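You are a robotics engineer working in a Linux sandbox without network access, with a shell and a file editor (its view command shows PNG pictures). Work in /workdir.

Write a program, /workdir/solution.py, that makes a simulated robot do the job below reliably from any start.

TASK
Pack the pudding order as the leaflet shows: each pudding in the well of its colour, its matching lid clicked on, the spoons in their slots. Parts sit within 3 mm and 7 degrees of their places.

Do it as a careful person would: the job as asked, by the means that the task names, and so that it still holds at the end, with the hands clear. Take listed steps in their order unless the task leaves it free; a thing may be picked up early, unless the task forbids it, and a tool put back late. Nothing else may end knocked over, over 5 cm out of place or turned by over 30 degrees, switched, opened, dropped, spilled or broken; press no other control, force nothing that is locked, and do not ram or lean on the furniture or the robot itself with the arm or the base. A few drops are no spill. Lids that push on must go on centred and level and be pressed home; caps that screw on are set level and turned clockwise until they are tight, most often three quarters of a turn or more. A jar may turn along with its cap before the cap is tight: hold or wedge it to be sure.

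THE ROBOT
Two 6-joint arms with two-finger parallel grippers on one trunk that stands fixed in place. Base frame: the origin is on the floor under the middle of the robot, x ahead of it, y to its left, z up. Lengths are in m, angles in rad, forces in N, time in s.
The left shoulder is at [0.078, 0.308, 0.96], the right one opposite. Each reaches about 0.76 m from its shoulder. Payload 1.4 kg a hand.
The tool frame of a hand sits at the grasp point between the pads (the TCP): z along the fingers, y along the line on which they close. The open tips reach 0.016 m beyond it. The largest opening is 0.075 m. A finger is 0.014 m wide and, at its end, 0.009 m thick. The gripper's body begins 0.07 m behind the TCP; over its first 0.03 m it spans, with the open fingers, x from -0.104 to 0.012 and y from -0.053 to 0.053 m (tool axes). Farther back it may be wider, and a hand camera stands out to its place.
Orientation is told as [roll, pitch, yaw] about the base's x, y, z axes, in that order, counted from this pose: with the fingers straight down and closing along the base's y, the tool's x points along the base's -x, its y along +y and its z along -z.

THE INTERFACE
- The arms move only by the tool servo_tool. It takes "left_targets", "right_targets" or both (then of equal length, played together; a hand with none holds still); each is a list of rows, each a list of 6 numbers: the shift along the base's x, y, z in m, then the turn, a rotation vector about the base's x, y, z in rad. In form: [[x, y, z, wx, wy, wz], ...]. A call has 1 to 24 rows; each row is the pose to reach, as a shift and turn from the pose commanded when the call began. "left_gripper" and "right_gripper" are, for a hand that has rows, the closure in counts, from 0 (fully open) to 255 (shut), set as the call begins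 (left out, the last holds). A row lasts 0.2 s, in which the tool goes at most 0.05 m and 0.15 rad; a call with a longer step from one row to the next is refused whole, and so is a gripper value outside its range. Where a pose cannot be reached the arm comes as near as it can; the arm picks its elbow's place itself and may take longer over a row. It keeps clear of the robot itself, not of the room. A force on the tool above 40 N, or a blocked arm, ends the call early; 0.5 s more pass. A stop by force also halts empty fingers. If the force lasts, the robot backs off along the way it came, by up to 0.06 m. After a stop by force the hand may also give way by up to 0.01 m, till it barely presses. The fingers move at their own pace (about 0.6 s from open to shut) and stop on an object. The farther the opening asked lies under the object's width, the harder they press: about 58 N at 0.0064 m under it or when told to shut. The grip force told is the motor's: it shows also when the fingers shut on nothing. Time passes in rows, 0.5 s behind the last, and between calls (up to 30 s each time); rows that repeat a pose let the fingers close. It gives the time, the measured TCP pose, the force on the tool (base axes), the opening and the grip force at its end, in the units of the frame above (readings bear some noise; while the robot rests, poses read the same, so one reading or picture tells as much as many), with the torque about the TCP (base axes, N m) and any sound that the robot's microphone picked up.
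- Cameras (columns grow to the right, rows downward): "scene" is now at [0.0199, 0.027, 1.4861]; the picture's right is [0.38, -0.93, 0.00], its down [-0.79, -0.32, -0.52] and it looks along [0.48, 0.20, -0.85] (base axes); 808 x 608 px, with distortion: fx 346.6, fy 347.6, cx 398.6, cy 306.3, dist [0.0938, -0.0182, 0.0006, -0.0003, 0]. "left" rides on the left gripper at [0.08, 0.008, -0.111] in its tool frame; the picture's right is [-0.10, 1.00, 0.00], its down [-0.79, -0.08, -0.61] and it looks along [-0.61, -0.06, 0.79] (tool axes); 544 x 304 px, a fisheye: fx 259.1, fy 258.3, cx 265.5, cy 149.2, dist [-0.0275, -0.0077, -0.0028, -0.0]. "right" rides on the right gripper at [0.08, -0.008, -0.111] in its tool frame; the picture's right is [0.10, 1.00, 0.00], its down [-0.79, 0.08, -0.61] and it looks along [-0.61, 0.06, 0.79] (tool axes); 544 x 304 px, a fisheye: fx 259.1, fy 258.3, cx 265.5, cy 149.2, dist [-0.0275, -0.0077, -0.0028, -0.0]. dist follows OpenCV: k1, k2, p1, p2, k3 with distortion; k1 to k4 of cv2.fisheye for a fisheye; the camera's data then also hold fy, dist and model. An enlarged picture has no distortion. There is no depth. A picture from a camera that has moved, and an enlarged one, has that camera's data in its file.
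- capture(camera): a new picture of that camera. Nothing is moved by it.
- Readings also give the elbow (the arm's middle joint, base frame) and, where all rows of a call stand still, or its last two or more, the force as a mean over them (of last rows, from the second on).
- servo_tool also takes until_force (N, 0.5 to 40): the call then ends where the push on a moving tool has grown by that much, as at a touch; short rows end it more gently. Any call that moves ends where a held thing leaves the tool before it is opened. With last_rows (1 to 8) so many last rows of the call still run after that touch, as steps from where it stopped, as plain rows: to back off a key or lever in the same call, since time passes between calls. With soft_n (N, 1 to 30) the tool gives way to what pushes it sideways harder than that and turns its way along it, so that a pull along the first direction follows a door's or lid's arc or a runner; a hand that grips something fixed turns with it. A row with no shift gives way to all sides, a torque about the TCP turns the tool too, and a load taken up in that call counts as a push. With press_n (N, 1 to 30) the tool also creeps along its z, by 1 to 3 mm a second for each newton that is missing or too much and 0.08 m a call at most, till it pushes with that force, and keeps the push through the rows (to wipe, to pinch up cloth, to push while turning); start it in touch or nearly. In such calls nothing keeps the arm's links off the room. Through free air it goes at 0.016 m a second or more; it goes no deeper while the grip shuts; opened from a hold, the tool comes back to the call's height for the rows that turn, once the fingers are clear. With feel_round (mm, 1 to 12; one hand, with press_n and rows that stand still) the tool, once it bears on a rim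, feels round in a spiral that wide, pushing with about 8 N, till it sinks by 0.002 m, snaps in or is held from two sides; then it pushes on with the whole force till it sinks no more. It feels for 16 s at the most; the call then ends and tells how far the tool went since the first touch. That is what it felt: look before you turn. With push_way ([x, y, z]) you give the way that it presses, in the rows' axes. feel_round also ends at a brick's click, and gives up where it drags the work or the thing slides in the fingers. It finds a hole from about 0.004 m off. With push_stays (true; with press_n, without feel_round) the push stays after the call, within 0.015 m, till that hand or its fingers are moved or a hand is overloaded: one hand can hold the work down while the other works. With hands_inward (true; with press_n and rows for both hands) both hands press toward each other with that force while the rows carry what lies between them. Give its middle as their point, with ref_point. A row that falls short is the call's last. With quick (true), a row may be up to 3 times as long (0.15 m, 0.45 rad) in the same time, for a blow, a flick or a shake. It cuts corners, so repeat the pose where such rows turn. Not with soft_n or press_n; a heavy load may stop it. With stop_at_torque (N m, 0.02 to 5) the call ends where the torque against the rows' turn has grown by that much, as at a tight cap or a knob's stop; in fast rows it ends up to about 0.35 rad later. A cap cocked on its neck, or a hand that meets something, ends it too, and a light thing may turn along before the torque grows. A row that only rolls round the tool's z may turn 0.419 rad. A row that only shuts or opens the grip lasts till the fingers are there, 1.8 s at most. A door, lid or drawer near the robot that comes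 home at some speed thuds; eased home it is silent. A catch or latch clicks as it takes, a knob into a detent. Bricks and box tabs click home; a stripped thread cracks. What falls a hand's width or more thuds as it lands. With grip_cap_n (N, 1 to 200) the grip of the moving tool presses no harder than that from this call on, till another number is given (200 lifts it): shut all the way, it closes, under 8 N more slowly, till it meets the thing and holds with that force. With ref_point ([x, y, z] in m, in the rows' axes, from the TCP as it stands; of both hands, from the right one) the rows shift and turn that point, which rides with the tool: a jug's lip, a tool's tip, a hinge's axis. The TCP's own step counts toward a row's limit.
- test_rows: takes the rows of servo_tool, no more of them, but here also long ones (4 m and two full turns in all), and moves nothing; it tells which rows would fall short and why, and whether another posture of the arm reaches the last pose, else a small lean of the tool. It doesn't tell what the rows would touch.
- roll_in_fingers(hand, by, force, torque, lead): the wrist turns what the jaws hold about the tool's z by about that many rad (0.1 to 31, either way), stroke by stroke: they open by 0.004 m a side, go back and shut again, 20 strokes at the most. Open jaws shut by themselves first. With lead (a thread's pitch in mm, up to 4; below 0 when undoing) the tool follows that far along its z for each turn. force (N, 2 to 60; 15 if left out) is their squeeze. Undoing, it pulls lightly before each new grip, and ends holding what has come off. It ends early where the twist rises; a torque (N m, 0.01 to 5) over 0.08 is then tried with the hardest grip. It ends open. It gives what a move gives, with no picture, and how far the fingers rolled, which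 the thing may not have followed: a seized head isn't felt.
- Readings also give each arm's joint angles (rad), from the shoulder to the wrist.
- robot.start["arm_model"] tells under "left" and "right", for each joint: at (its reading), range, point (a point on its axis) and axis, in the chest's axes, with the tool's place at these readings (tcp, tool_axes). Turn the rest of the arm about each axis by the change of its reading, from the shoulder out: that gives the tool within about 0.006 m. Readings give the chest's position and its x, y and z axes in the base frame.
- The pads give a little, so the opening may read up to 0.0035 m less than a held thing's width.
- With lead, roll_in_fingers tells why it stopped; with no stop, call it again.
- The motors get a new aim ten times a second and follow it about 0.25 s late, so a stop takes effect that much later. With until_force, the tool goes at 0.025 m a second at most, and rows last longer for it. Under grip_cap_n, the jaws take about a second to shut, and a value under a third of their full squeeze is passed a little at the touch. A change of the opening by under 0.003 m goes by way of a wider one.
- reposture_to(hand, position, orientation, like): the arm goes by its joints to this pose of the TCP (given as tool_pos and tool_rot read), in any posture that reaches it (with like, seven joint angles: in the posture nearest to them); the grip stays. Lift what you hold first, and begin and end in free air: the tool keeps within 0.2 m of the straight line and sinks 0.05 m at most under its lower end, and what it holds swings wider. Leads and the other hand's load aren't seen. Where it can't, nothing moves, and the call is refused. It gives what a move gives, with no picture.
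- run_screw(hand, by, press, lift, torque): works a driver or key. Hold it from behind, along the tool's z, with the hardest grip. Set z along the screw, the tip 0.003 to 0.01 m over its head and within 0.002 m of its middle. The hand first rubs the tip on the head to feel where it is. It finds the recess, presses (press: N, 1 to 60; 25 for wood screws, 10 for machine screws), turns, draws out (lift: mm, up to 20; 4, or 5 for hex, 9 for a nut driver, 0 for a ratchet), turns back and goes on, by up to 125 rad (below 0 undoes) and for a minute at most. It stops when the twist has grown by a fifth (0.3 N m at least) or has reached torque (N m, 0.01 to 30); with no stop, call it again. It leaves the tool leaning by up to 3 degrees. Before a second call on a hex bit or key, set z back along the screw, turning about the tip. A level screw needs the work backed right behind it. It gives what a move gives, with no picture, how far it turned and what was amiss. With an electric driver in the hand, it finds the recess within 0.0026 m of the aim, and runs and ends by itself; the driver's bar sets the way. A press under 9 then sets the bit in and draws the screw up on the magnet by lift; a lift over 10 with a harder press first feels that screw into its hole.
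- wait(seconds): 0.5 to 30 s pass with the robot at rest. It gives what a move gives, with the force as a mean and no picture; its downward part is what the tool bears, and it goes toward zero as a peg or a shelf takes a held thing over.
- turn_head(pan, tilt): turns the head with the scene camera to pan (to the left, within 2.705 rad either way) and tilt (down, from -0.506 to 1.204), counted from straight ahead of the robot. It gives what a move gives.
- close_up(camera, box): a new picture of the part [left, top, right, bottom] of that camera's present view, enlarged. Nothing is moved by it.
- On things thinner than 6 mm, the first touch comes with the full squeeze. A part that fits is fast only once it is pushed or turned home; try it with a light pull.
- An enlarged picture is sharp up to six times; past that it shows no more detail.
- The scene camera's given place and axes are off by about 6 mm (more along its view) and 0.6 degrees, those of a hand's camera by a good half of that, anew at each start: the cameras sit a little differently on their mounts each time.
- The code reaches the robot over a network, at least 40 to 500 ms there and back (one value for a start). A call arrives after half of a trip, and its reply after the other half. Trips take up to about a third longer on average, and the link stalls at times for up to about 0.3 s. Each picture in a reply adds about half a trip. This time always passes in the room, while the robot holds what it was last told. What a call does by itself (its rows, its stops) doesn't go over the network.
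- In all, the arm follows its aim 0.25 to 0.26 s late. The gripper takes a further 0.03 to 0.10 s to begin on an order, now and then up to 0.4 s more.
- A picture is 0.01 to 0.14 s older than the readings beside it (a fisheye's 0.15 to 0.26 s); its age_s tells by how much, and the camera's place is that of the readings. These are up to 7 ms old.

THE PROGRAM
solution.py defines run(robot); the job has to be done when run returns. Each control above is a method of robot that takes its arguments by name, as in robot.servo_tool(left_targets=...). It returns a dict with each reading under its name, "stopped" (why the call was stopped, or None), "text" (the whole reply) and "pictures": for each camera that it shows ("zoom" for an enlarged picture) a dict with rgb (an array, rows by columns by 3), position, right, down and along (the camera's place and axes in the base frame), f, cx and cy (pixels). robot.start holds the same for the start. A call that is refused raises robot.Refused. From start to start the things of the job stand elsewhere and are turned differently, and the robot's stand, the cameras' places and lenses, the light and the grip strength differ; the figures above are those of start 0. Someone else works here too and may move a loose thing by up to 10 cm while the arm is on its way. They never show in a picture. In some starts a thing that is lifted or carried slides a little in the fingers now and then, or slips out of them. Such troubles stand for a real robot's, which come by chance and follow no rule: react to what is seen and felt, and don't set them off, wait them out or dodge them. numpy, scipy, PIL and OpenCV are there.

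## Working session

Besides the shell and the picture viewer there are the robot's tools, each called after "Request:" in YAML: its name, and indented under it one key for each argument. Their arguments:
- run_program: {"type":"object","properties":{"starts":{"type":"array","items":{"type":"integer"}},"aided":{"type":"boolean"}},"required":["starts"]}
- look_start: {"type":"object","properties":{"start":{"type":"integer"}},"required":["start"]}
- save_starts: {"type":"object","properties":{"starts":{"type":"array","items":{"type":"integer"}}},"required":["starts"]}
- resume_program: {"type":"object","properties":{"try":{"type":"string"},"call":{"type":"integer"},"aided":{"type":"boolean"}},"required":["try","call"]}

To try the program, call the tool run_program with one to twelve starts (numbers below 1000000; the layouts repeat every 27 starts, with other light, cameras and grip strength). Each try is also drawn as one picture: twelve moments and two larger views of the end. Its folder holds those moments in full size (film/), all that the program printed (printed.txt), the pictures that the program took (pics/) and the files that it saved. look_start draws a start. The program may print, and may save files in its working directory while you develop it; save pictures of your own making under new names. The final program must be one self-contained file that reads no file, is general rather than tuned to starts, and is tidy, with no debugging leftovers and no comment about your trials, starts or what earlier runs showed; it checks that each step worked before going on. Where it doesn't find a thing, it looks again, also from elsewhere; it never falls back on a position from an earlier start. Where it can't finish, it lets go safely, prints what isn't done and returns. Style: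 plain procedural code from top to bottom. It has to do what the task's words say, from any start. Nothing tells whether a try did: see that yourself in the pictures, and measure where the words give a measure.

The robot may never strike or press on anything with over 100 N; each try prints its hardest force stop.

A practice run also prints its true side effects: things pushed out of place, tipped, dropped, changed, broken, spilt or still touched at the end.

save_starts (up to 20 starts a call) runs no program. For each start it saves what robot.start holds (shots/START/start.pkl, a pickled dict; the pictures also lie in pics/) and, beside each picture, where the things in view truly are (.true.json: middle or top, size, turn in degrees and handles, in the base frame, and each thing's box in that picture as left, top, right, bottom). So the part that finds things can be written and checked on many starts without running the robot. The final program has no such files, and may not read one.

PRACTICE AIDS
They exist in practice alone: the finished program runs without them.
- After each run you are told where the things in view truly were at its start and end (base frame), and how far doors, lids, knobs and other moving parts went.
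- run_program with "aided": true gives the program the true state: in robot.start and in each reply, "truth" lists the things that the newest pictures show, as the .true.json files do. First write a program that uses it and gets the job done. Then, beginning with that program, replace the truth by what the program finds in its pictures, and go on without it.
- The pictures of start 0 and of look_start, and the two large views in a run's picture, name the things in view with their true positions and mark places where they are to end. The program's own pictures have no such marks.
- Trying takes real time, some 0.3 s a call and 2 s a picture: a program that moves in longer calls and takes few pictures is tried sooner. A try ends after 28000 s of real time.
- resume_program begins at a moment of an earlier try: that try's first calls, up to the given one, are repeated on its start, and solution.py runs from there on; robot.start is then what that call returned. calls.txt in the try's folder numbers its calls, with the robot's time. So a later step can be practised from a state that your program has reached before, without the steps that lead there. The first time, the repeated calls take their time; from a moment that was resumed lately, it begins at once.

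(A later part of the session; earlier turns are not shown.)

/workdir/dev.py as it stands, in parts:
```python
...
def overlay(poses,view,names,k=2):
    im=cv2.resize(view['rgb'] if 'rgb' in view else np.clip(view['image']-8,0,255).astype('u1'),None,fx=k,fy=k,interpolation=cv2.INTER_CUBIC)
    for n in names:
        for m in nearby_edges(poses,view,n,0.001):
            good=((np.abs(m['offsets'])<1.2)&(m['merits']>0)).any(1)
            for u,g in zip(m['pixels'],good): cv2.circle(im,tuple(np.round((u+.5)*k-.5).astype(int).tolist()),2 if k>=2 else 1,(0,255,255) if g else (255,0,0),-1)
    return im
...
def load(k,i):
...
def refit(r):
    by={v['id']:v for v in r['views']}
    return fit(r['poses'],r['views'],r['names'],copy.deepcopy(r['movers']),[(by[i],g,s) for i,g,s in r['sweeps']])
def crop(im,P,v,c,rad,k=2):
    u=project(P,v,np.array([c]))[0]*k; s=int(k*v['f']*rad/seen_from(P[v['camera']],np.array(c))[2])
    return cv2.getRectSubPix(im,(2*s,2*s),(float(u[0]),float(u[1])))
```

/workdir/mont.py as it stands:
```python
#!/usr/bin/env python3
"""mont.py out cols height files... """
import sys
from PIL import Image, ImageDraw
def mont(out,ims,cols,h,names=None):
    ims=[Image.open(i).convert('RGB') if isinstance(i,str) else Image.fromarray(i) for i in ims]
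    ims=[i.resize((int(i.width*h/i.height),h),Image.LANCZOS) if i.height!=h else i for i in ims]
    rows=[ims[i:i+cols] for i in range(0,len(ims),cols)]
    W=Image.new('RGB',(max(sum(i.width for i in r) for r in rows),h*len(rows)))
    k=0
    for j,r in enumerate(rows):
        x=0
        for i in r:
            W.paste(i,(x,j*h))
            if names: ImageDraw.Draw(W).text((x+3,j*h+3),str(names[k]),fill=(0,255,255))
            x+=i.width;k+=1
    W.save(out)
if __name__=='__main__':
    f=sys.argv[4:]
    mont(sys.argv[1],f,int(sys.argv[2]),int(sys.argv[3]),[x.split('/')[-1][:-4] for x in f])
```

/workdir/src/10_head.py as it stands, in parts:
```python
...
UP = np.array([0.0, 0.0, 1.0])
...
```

```bash
cd /workdir && cat show.py; grep -n -A3 "PUT spoon" runs/019_start63/say.txt | grep LOOK | cut -c1-40; grep -n -A3 "PUT spoon" runs/019_start73/say.txt | grep LOOK | cut -c1-40; cat > tmp/tip.py <<'E'
import sys; sys.path.insert(0,'.')
from dev import *
rows=[]
for a in sys.argv[1:]:
    run,i=a.split(':'); r=load(run,int(i)); P=r['out']; n=[k for k,h in r['holder'].items() if h and h[0]=='hand'][0]; row=[]
    for v in r['views']:
        c=P[n][:3,3]+UP*0.02
        for im in (overlay(P,v,[],3),overlay(P,v,r['names'],3)):
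            row.append(cv2.resize(crop(im,P,v,c,0.06,3),(330,330),interpolation=cv2.INTER_AREA))
    rows.append(np.hstack(row))
cv2.imwrite('tmp/a.png',np.vstack(rows)[...,::-1])
E
python3 tmp/tip.py 19.55:56 19.72:59 19.72:67
```

```text
"""show.py run fit[:kind:label]... [raw] [re] [h=..] [c=..] [r=..]"""
from dev import *
a=sys.argv[2:]; o={x.split('=')[0]:float(x.split('=')[1]) for x in a if '=' in x}; ims=[];nms=[]
for x in a:
    if not x[0].isdigit(): continue
    q=x.split(':'); r=load(sys.argv[1],int(q[0])); P=refit(r)[0] if 're' in a else r['out']
    for v in r['views']:
        L=[overlay(P,v,r['names'])]
        if 'raw' in a: L.append(overlay(P,v,[]))
        if 'only' in a: L=[overlay(P,v,[])]
        for im in L:
            if len(q)>1: im=crop(im,P,v,middle(P,(q[1],int(q[2]) if q[2].isdigit() else q[2])),o.get('r',0.06))
            ims.append(im); nms.append(x)
mont('tmp/a.png',ims,int(o.get('c',3)),int(o.get('h',500)),nms)
33-[23 100] LOOK fit56 r slot:1 ok hand 
58-[47 152] LOOK fit60 r slot:0 ok hand 
88-[76 207] LOOK fit64 r slot:2 ok hand 
127-[115 275] LOOK fit72 r slot:3 ok han
36-[26 104] LOOK fit56 r slot:0 ok hand 
72-[58 172] LOOK fit60 r slot:1 ok hand 
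155-[131 330] LOOK fit211 r slot:2 ok ha
238-[203 465] LOOK fit347 r slot:3 ok ha
```

View /workdir/tmp/a.png

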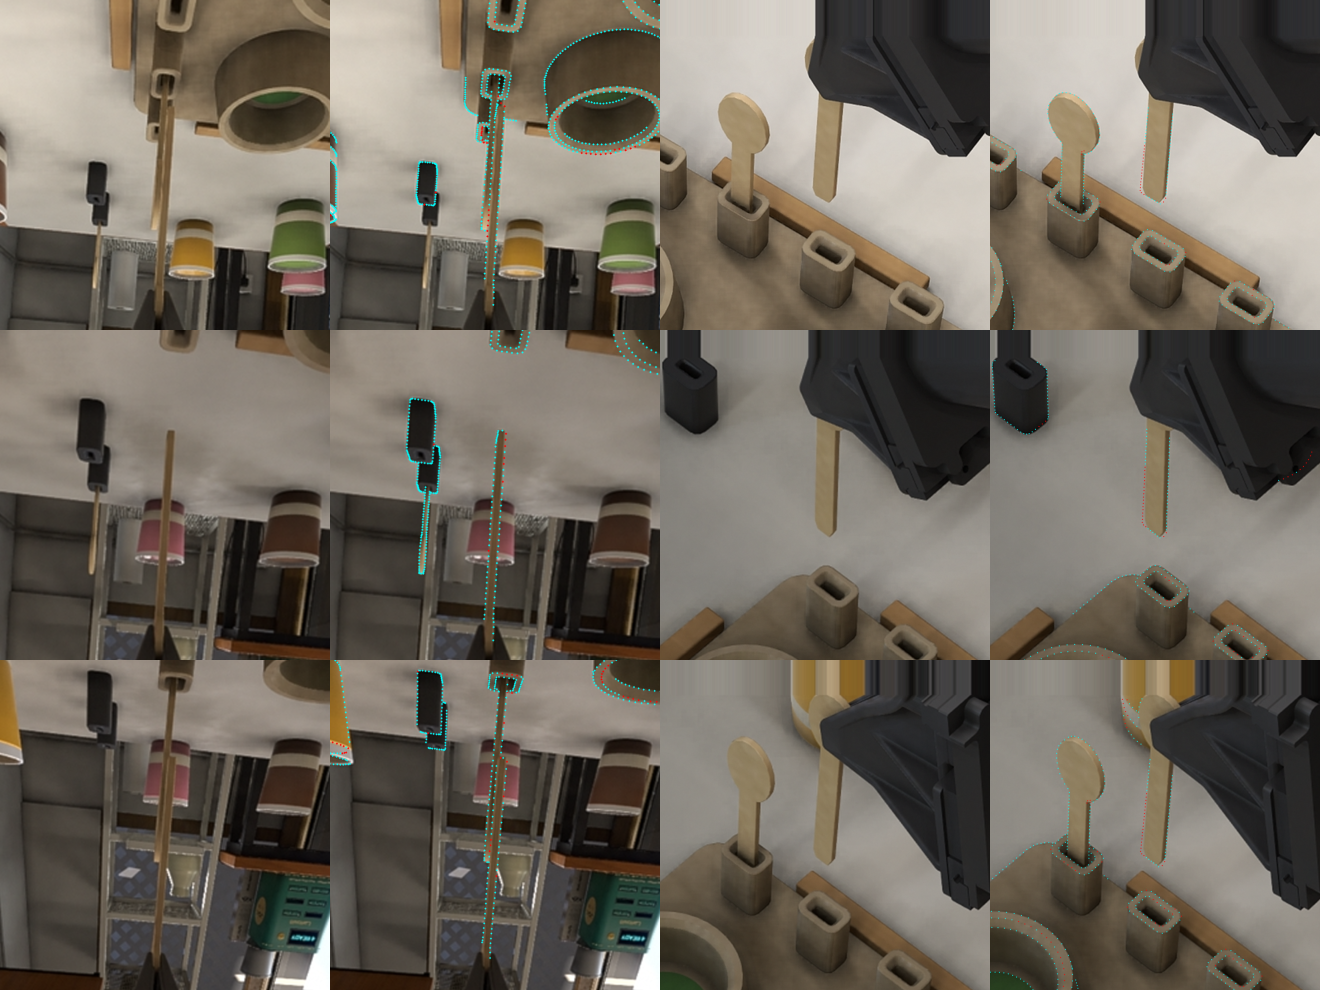

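```bash
cd /workdir && cat > tmp/tip2.py <<'E'
import sys; sys.path.insert(0,'.')
from dev import *
row=[]
for a in sys.argv[1:]:
    if ':' not in a: continue
    run,i=a.split(':'); r=load(run,int(i)); P=refit(r)[0] if 're' in sys.argv else r['out']; n=[k for k,h in r['holder'].items() if h and h[0]=='hand'][0]
    v=r['views'][1]; c=P[n][:3,3]+UP*0.008; k=8
    im=crop(overlay(P,v,r['names'],k),P,v,c,0.034,k); h,w=im.shape[:2]; im=im[:,w//4:3*w//4]
    row.append(cv2.resize(im,(400,800),interpolation=cv2.INTER_AREA)); print(v['f'],v['rgb'].shape)
cv2.imwrite('tmp/a.png',np.hstack(row)[...,::-1])
E
python3 tmp/tip2.py 19.55:56 19.72:59 19.63:64 19.63:72
```

```text
3052.8 (609, 808, 3)
3018.6 (609, 808, 3)
3016.0 (609, 808, 3)
3022.1 (609, 808, 3)
```

View /workdir/tmp/a.png

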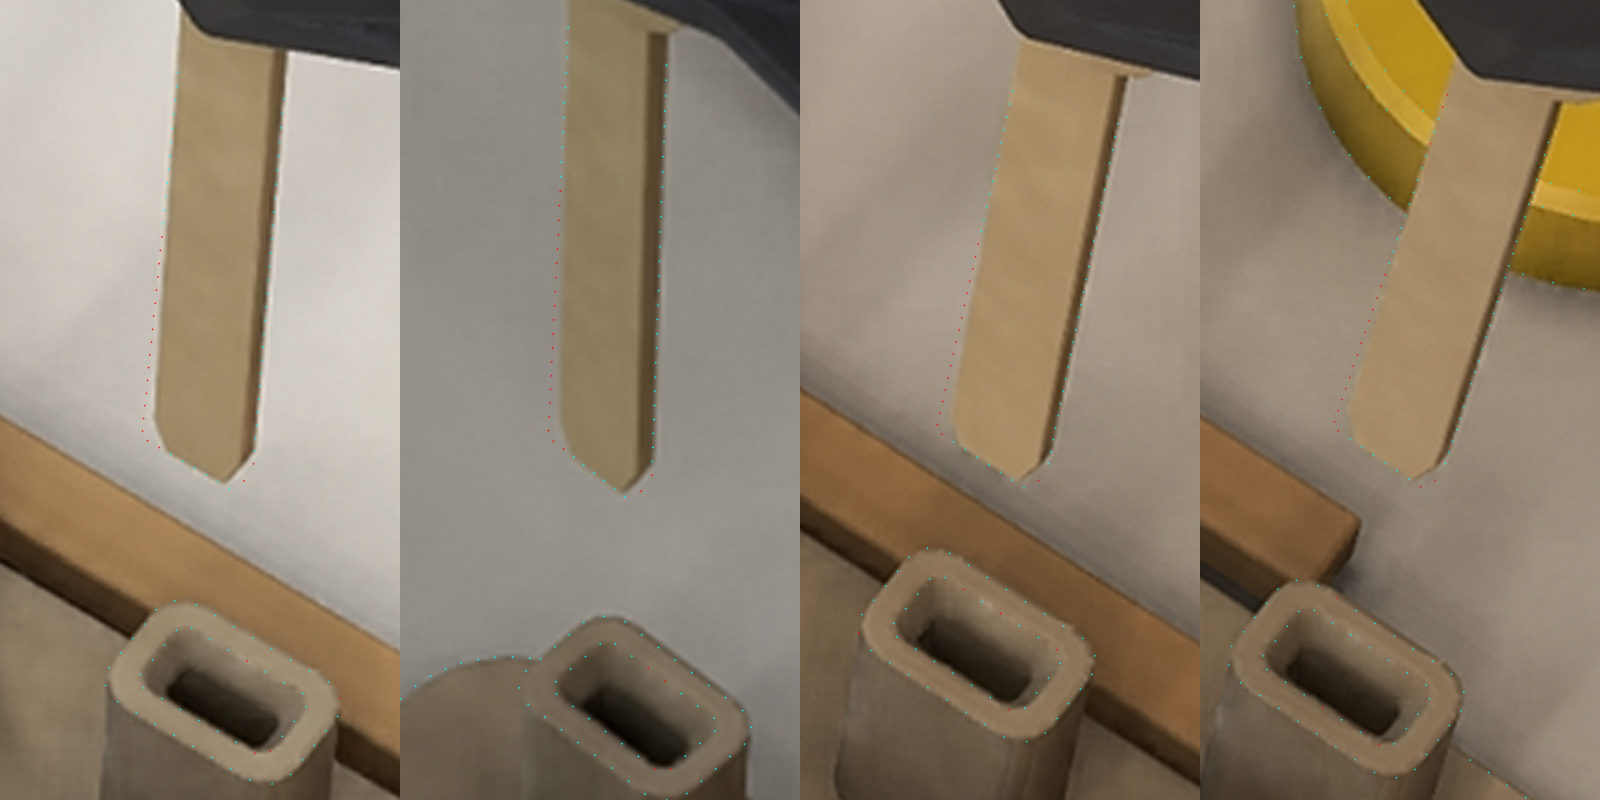

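```bash
cd /workdir; wc -l src/*.py; cat build.sh; cat src/10_head.py src/20_shapes.py
```

```text
  162 src/10_head.py
  136 src/20_shapes.py
  259 src/30_see.py
  122 src/35_arm.py
  247 src/40_find.py
  217 src/50_plan.py
  117 src/60_move.py
  282 src/70_job.py
 1542 total
#!/bin/bash
# build.sh [final]
if [ "$1" = final ]; then cat src/*.py > solution.py; else cat src/*.py dbg.py $1 > solution.py; fi
python3 -m py_compile solution.py && wc -l solution.py
"""Pack the pudding order in the leaflet's order: spoons, back puddings, front puddings, lids.

Every part is located by fitting a model of its edges to close-up pictures. The same fits tell how far
each hand truly is from its readings, so all goals are worked out as true poses (4x4 matrices in the
base frame) and turned into readings only when an arm moves. Things are named by pairs such as
("cup", "mango"), and world["poses"] holds the pose of each thing whose place is known.
"""
import collections
import functools
import itertools

import cv2
import numpy as np
from scipy.spatial.transform import Rotation

# The kit, in metres. A part's frame has its origin in the middle of its foot and z up. The carrier's x points
# from the wells to the spoon slots. The board's frame is that of the carrier as it is first found.
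BOARD_Z, DECK_Z = 0.748, 0.895
BOARD_X, BOARD_Y = (-0.155, 0.265), (-0.38, 0.38)
LEAFLET_X = 0.30
FLOOR = 0.004
WELLS = {"matcha": (0.0255, 0.046), "mango": (0.0255, -0.046), "cocoa": (-0.0625, -0.046), "berry": (-0.0625, 0.046)}
SLOTS = [(0.0873, y) for y in (0.06, 0.02, -0.02, -0.06)]
STANDS = [(0.13, y) for y in (0.24, 0.18, -0.18, -0.24)]
HEIGHT = {"cup": 0.060, "lid": 0.014, "spoon": 0.095, "well": 0.028, "slot": 0.032, "stand": 0.028, "plate": 0.009}
LID_SEAT = 0.053
PARTS = ("spoon", "cup", "lid")
CARRIER = ("plate", "well", "slot")
PLATE, BOARD = ("plate", "carrier"), ("board", "kit")
HOME = {"spoon": "slot", "cup": "well", "lid": "cup"}
ORDER = [("spoon", number) for number in range(4)] + [(kind, flavour) for kind in ("cup", "lid") for flavour in WELLS]

# Solid shapes as stacks of rounded blocks: half length, half width, corner radius, bore, bottom, top.
BLOCKS = {"cup": [(0, 0, 0.023, 0, 0, 0.02), (0, 0, 0.025, 0, 0.02, 0.045), (0, 0, 0.027, 0, 0.045, 0.06)],
          "lid": [(0, 0, 0.03, 0, 0, 0.014)],
          "spoon": [(0, 0.003, 0.0015, 0, 0, 0.066), (0, 0.0095, 0.0015, 0, 0.066, 0.095)],
          "well": [(0, 0, 0.033, 0.0228, 0, 0.015), (0, 0, 0.031, 0.0228, 0.015, 0.028)],
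          "slot": [(0.0035, 0.0068, 0.003, 0, 0, 0.032)],
          "stand": [(0.0045, 0.0078, 0.003, 0, 0, 0.028)],
          "plate": [(0.115, 0.103, 0, 0, 0, 0.009)],
          "deck": [(0.16, 0.43, 0, 0, 0, DECK_Z)]}

# Colours as the logarithm of red, green and blue over those of the board.
COLOURS = {("cup", "matcha"): (-0.52, -0.30, -0.97), ("cup", "mango"): (0.06, -0.16, -1.22),
           ("cup", "berry"): (-0.08, -0.49, -0.33), ("cup", "cocoa"): (-0.55, -0.91, -1.16),
           ("lid", "matcha"): (-0.84, -0.35, -1.01), ("lid", "mango"): (0.09, -0.10, -1.09),
           ("lid", "berry"): (0.10, -0.61, -0.26), ("lid", "cocoa"): (-0.70, -0.98, -1.08),
           ("well", "matcha"): (-1.03, -0.69, -1.15), ("well", "mango"): (-0.22, -0.40, -1.25),
           ("well", "berry"): (-0.37, -1.00, -0.72), ("well", "cocoa"): (-1.01, -1.24, -1.34),
           PLATE: (-0.19, -0.28, -0.44)}

# The arm: link lengths, the wrist's place in the tool frame, the joints' ranges and how far off they may read.
ARMS = ("left", "right")
ARM_BASE = {"left": np.array([0.06, 0.3, 0.96]), "right": np.array([0.06, -0.3, 0.96])}
SHOULDER_OUT, UPPER_ARM, FOREARM, WRIST_LINK = 0.02, 0.264, 0.2522, 0.074
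WRIST_IN_TOOL = np.array([-0.044, 0.0, -0.166])
JOINT_LOW = np.array([-2.5, -1.536, 0.035, -1.536, -1.536, -2.059])
JOINT_HIGH = np.array([2.5, 2.059, 3.054, 1.536, 1.536, 2.059])
JOINT_DOUBT = np.array([0.008, 0.011, 0.017, 0.047, 0.028, 0.035])
RESTING_PLACE = np.array([0.25, 0.0, 0.01])
FULL_OPENING, EMPTY_OPENING = 0.075, 0.0009
LIGHT_GRIP, FULL_GRIP = 18, 200
POINTING_DOWN = np.diag([-1.0, 1.0, -1.0])
UP = np.array([0.0, 0.0, 1.0])


# ---------------------------------------------------------------- poses

def turn(vector):
    return Rotation.from_rotvec(vector).as_matrix()


def turn_vector(matrix):
    return Rotation.from_matrix(matrix).as_rotvec()


def length(vectors):
    return np.linalg.norm(vectors, axis=-1)


def unit(vectors):
    return vectors / (length(vectors)[..., None] + 1e-12)


def wrapped(angle):
    return (angle + np.pi) % (2 * np.pi) - np.pi


def pose_of(position=(0, 0, 0), axes=np.eye(3)):
    pose = np.eye(4)
    pose[:3, :3], pose[:3, 3] = axes, position
    return pose


def squared_up(pose):
    return pose_of(pose[:3, 3], turn(turn_vector(pose[:3, :3])))


def spin(angle):
    return pose_of(axes=turn(UP * angle))


def inverse(pose):
    return pose_of(-pose[:3, 3] @ pose[:3, :3], pose[:3, :3].T)


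def placed(pose, points):
    return np.asarray(points) @ pose[:3, :3].T + pose[:3, 3]


def seen_from(pose, points):
    return (points - pose[:3, 3]) @ pose[:3, :3]


def shifted(poses, shift):
    poses = poses.copy()
    poses[..., :3, 3] += shift
    return poses


def nudged(poses, twists):
    """The poses after a shift and a turn about their own origins, both in base axes."""
    poses = shifted(poses, twists[..., :3])
    poses[..., :3, :3] = turn(twists[..., 3:]) @ poses[..., :3, :3]
    return poses


def twist_between(start, end):
    return np.r_[end[:3, 3] - start[:3, 3], turn_vector(end[:3, :3] @ start[:3, :3].T)]


def heading(pose):
    return np.arctan2(-pose[0, 1], pose[1, 1])


def lean(pose):
    return np.arccos(np.clip(pose[2, 2], -1, 1))


def tool_axes(yaw, tilt):
    """Fingers down, then tilted forward about the line on which they close, then turned about the vertical."""
    return turn(UP * yaw) @ turn([0, -tilt, 0]) @ POINTING_DOWN


def named(poses, *kinds):
    return [name for name in poses if name[0] in kinds]


def middle(poses, name):
    return placed(poses[name], UP * HEIGHT.get(name[0], 0) / 2)


def site_in(poses, holder):
    """A site is a pose for a part and what holds it there; None stands for the board."""
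    height = {"stand": 0.0, "slot": FLOOR, "well": FLOOR, "cup": LID_SEAT}[holder[0]]
    return {"pose": poses[holder] @ pose_of(UP * height), "holder": holder}


def site_on_board(place):
    return {"pose": pose_of([*place[:2], BOARD_Z]), "holder": None}


# ---------------------------------------------------------------- shapes
# An edge sample is a row of five vectors: its point, its direction, a normal that must face the camera and
# one that must not for it to show, and its cue: how the colour on its left differs from that on its right.

TOP, BOTTOM, OUTSIDE, INSIDE, CHAMFER, ANY = (0, 1), (0, -1), (1, 0), (-1, 0), (0.6, 0.8), (0, 0)
BRIGHTER, UNKNOWN = np.ones(3), np.zeros(3)
BIRCH = np.array([0.7, 0.3, -0.65])


def outline(radius, half_x=0.0, half_y=0.0, count=64):
    angles = (np.arange(count) + 0.5) * 2 * np.pi / count
    circle = np.c_[np.cos(angles), np.sin(angles)]
    return np.sign(circle) * (half_x, half_y) + radius * circle


def line_edges(starts, ends, facing, averted, cue):
    counts = np.maximum(1, np.round(length(ends - starts) / 0.002)).astype(int)
    shares = np.concatenate([(np.arange(count) + 0.5) / count for count in counts])[:, None]
    rows = np.stack(np.broadcast_arrays(starts, ends - starts, facing, averted, unit(cue)), 1).repeat(counts, 0)
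    rows[:, 0] += shares * rows[:, 1]
    rows[:, 1] = unit(rows[:, 1])
    return rows


def rim_edges(points, height, facing, averted, cue):
    """A level, counter-clockwise rim. Its normals are given by their outward and upward parts."""
    starts = np.c_[points, np.full(len(points), height)]
    ends = np.roll(starts, -1, 0)
    out = unit(np.cross(ends - starts, UP))
    return line_edges(starts, ends, facing[0] * out + facing[1] * UP, averted[0] * out + averted[1] * UP, cue)


def side_edges(lower, low, upper, high, cue):
    """The silhouettes of a wall between two rims."""
    starts, ends = np.c_[lower, np.full(len(lower), low)], np.c_[upper, np.full(len(upper), high)]
    after = unit(np.cross(np.roll(starts, -1, 0) - starts, ends - starts))
    before = np.roll(after, 1, 0)
    return np.vstack([line_edges(starts, ends, before, after, cue), line_edges(starts, ends, after, before, -cue)])


def slab_edges(points, low, high, cue):
    return np.vstack([rim_edges(points, high, TOP, OUTSIDE, cue), rim_edges(points, high, OUTSIDE, TOP, -cue),
                      rim_edges(points, low, OUTSIDE, BOTTOM, cue), rim_edges(points, low, BOTTOM, OUTSIDE, -cue),
                      side_edges(points, low, points, high, cue)])


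def cup_edges(tint):
    def wall(height):
        return outline(0.0221 + 0.081 * height)

    return np.vstack([rim_edges(outline(0.0254), 0.0548, INSIDE, ANY, tint),
                      rim_edges(outline(0.0257), 0.06, TOP, INSIDE, tint),
                      rim_edges(outline(0.027), 0.0598, TOP, OUTSIDE, UNKNOWN),
                      rim_edges(outline(0.027), 0.0598, OUTSIDE, TOP, UNKNOWN),
                      rim_edges(wall(0.0547), 0.0547, OUTSIDE, ANY, -tint),
                      rim_edges(wall(0.022), 0.022, OUTSIDE, ANY, tint),
                      rim_edges(wall(0.0116), 0.0116, OUTSIDE, ANY, -tint),
                      rim_edges(wall(0.0), 0.001, OUTSIDE, BOTTOM, tint),
                      side_edges(wall(0.022), 0.022, wall(0.052), 0.052, tint)])


def lid_edges(tint):
    top, skirt = outline(0.0282), outline(0.03)
    return np.vstack([rim_edges(top, 0.014, TOP, CHAMFER, tint), rim_edges(top, 0.014, CHAMFER, ANY, UNKNOWN),
                      rim_edges(skirt, 0.0123, CHAMFER, OUTSIDE, tint), rim_edges(skirt, 0.0123, OUTSIDE, ANY, UNKNOWN),
                      rim_edges(skirt, 0, OUTSIDE, BOTTOM, tint), side_edges(skirt, 0.001, skirt, 0.012, tint)])


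def well_edges(tint):
    return np.vstack([rim_edges(outline(0.034), FLOOR, (1, 0.2), ANY, UNKNOWN),
                      side_edges(outline(0.034), FLOOR, outline(0.03), 0.028, UNKNOWN),
                      rim_edges(outline(0.03), 0.028, TOP, ANY, UNKNOWN),
                      rim_edges(outline(0.0269), 0.028, TOP, ANY, -BRIGHTER),
                      rim_edges(outline(0.0245), 0.025, (-0.65, 0.76), ANY, -BRIGHTER),
                      rim_edges(outline(0.018, count=32), FLOOR, TOP, ANY, tint)])


def spoon_edges():
    bowl = np.linspace(-1.19, np.pi + 1.19, 33)
    shape = np.vstack([np.c_[np.linspace(-0.0048, 0.0048, 9), np.zeros(9)],
                       np.c_[0.011 * np.cos(bowl), 0.0787 + 0.0159 * np.sin(bowl)]])
    edges = slab_edges(shape, -0.00135, 0.00135, BIRCH)
    edges[:, :4] = np.roll(edges[:, :4], 1, 2)
    return edges


def finger_edges(side):
    """The outline of a fingertip as the hand's camera sees it; the origin is on the pad."""
    corners = np.array([(-0.02, 0, -0.0028), (-0.006, 0, 0.015), (0.006, 0, 0.0152), (0.006, 0.0023, 0.0152),
                        (0.006, 0.0069, -0.0098), (0.006, 0.012, -0.0225)]) * (1, side, 1)
    return line_edges(corners[:-1], corners[1:], np.array([1.0, 0, -1]), 0 * UP, side * BRIGHTER)


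@functools.cache
def edges_of(name):
    kind, label = name
    tint = np.array(COLOURS.get(name, (0, 0, 0)), float)
    tint -= 0.8 * tint.mean()
    if kind in ("cup", "lid", "well"):
        return {"cup": cup_edges, "lid": lid_edges, "well": well_edges}[kind](tint)
    if kind == "spoon":
        return spoon_edges()
    if kind == "finger":
        return finger_edges(label[1])
    if kind == "stand":
        return slab_edges(outline(0.003, 0.0044, 0.0073, 16), 0, 0.0282, -BRIGHTER)
    if kind == "slot":
        return np.vstack([rim_edges(outline(0.003, 0.0035, 0.0069, 8), 0.0318, TOP, ANY, BRIGHTER),
                          rim_edges(outline(0.001, 0.0031, 0.0062, 4), 0.032, TOP, ANY, -BRIGHTER)])
    edges = rim_edges(outline(0.0123, 0.0901, 0.0777, 24), FLOOR, TOP, ANY, UNKNOWN)
    return edges[(np.abs(edges[:, 0, :2]) > (0.068, 0.056)).all(1)]


def distance_to(kind, points):
    """The distance of points, given in a thing's own frame, from that thing; negative inside it."""
    x, y, z = np.moveaxis(points, -1, 0)
    nearest = np.inf
    for half_x, half_y, radius, bore, bottom, top in BLOCKS[kind]:
        along, across = np.abs(x) - half_x, np.abs(y) - half_y
        beside = np.hypot(np.maximum(along, 0), np.maximum(across, 0)) + np.minimum(np.maximum(along, across), 0)
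        beside = np.maximum(beside - radius, bore - beside) if bore else beside - radius
        above = np.maximum(z - top, bottom - z)
        gap = np.hypot(np.maximum(beside, 0), np.maximum(above, 0)) + np.minimum(np.maximum(beside, above), 0)
        nearest = np.minimum(nearest, gap)
    return nearest


def blocks_view(name, points):
    """Which of these points, given in a thing's own frame, lie inside it."""
    if name[0] != "finger":
        return distance_to(name[0], points) < 0
    x, y, z = np.moveaxis(points * (1, name[1][1], 1), -1, 0)
    return ((z < 0.019) & (z > -0.07) & (x < 0.008) & (x > np.minimum(z - 0.025, 2 * z))
            & (y > -0.0015) & (y < np.maximum(0.0075 - 0.18 * z, 0.005 - 0.45 * z)))
```

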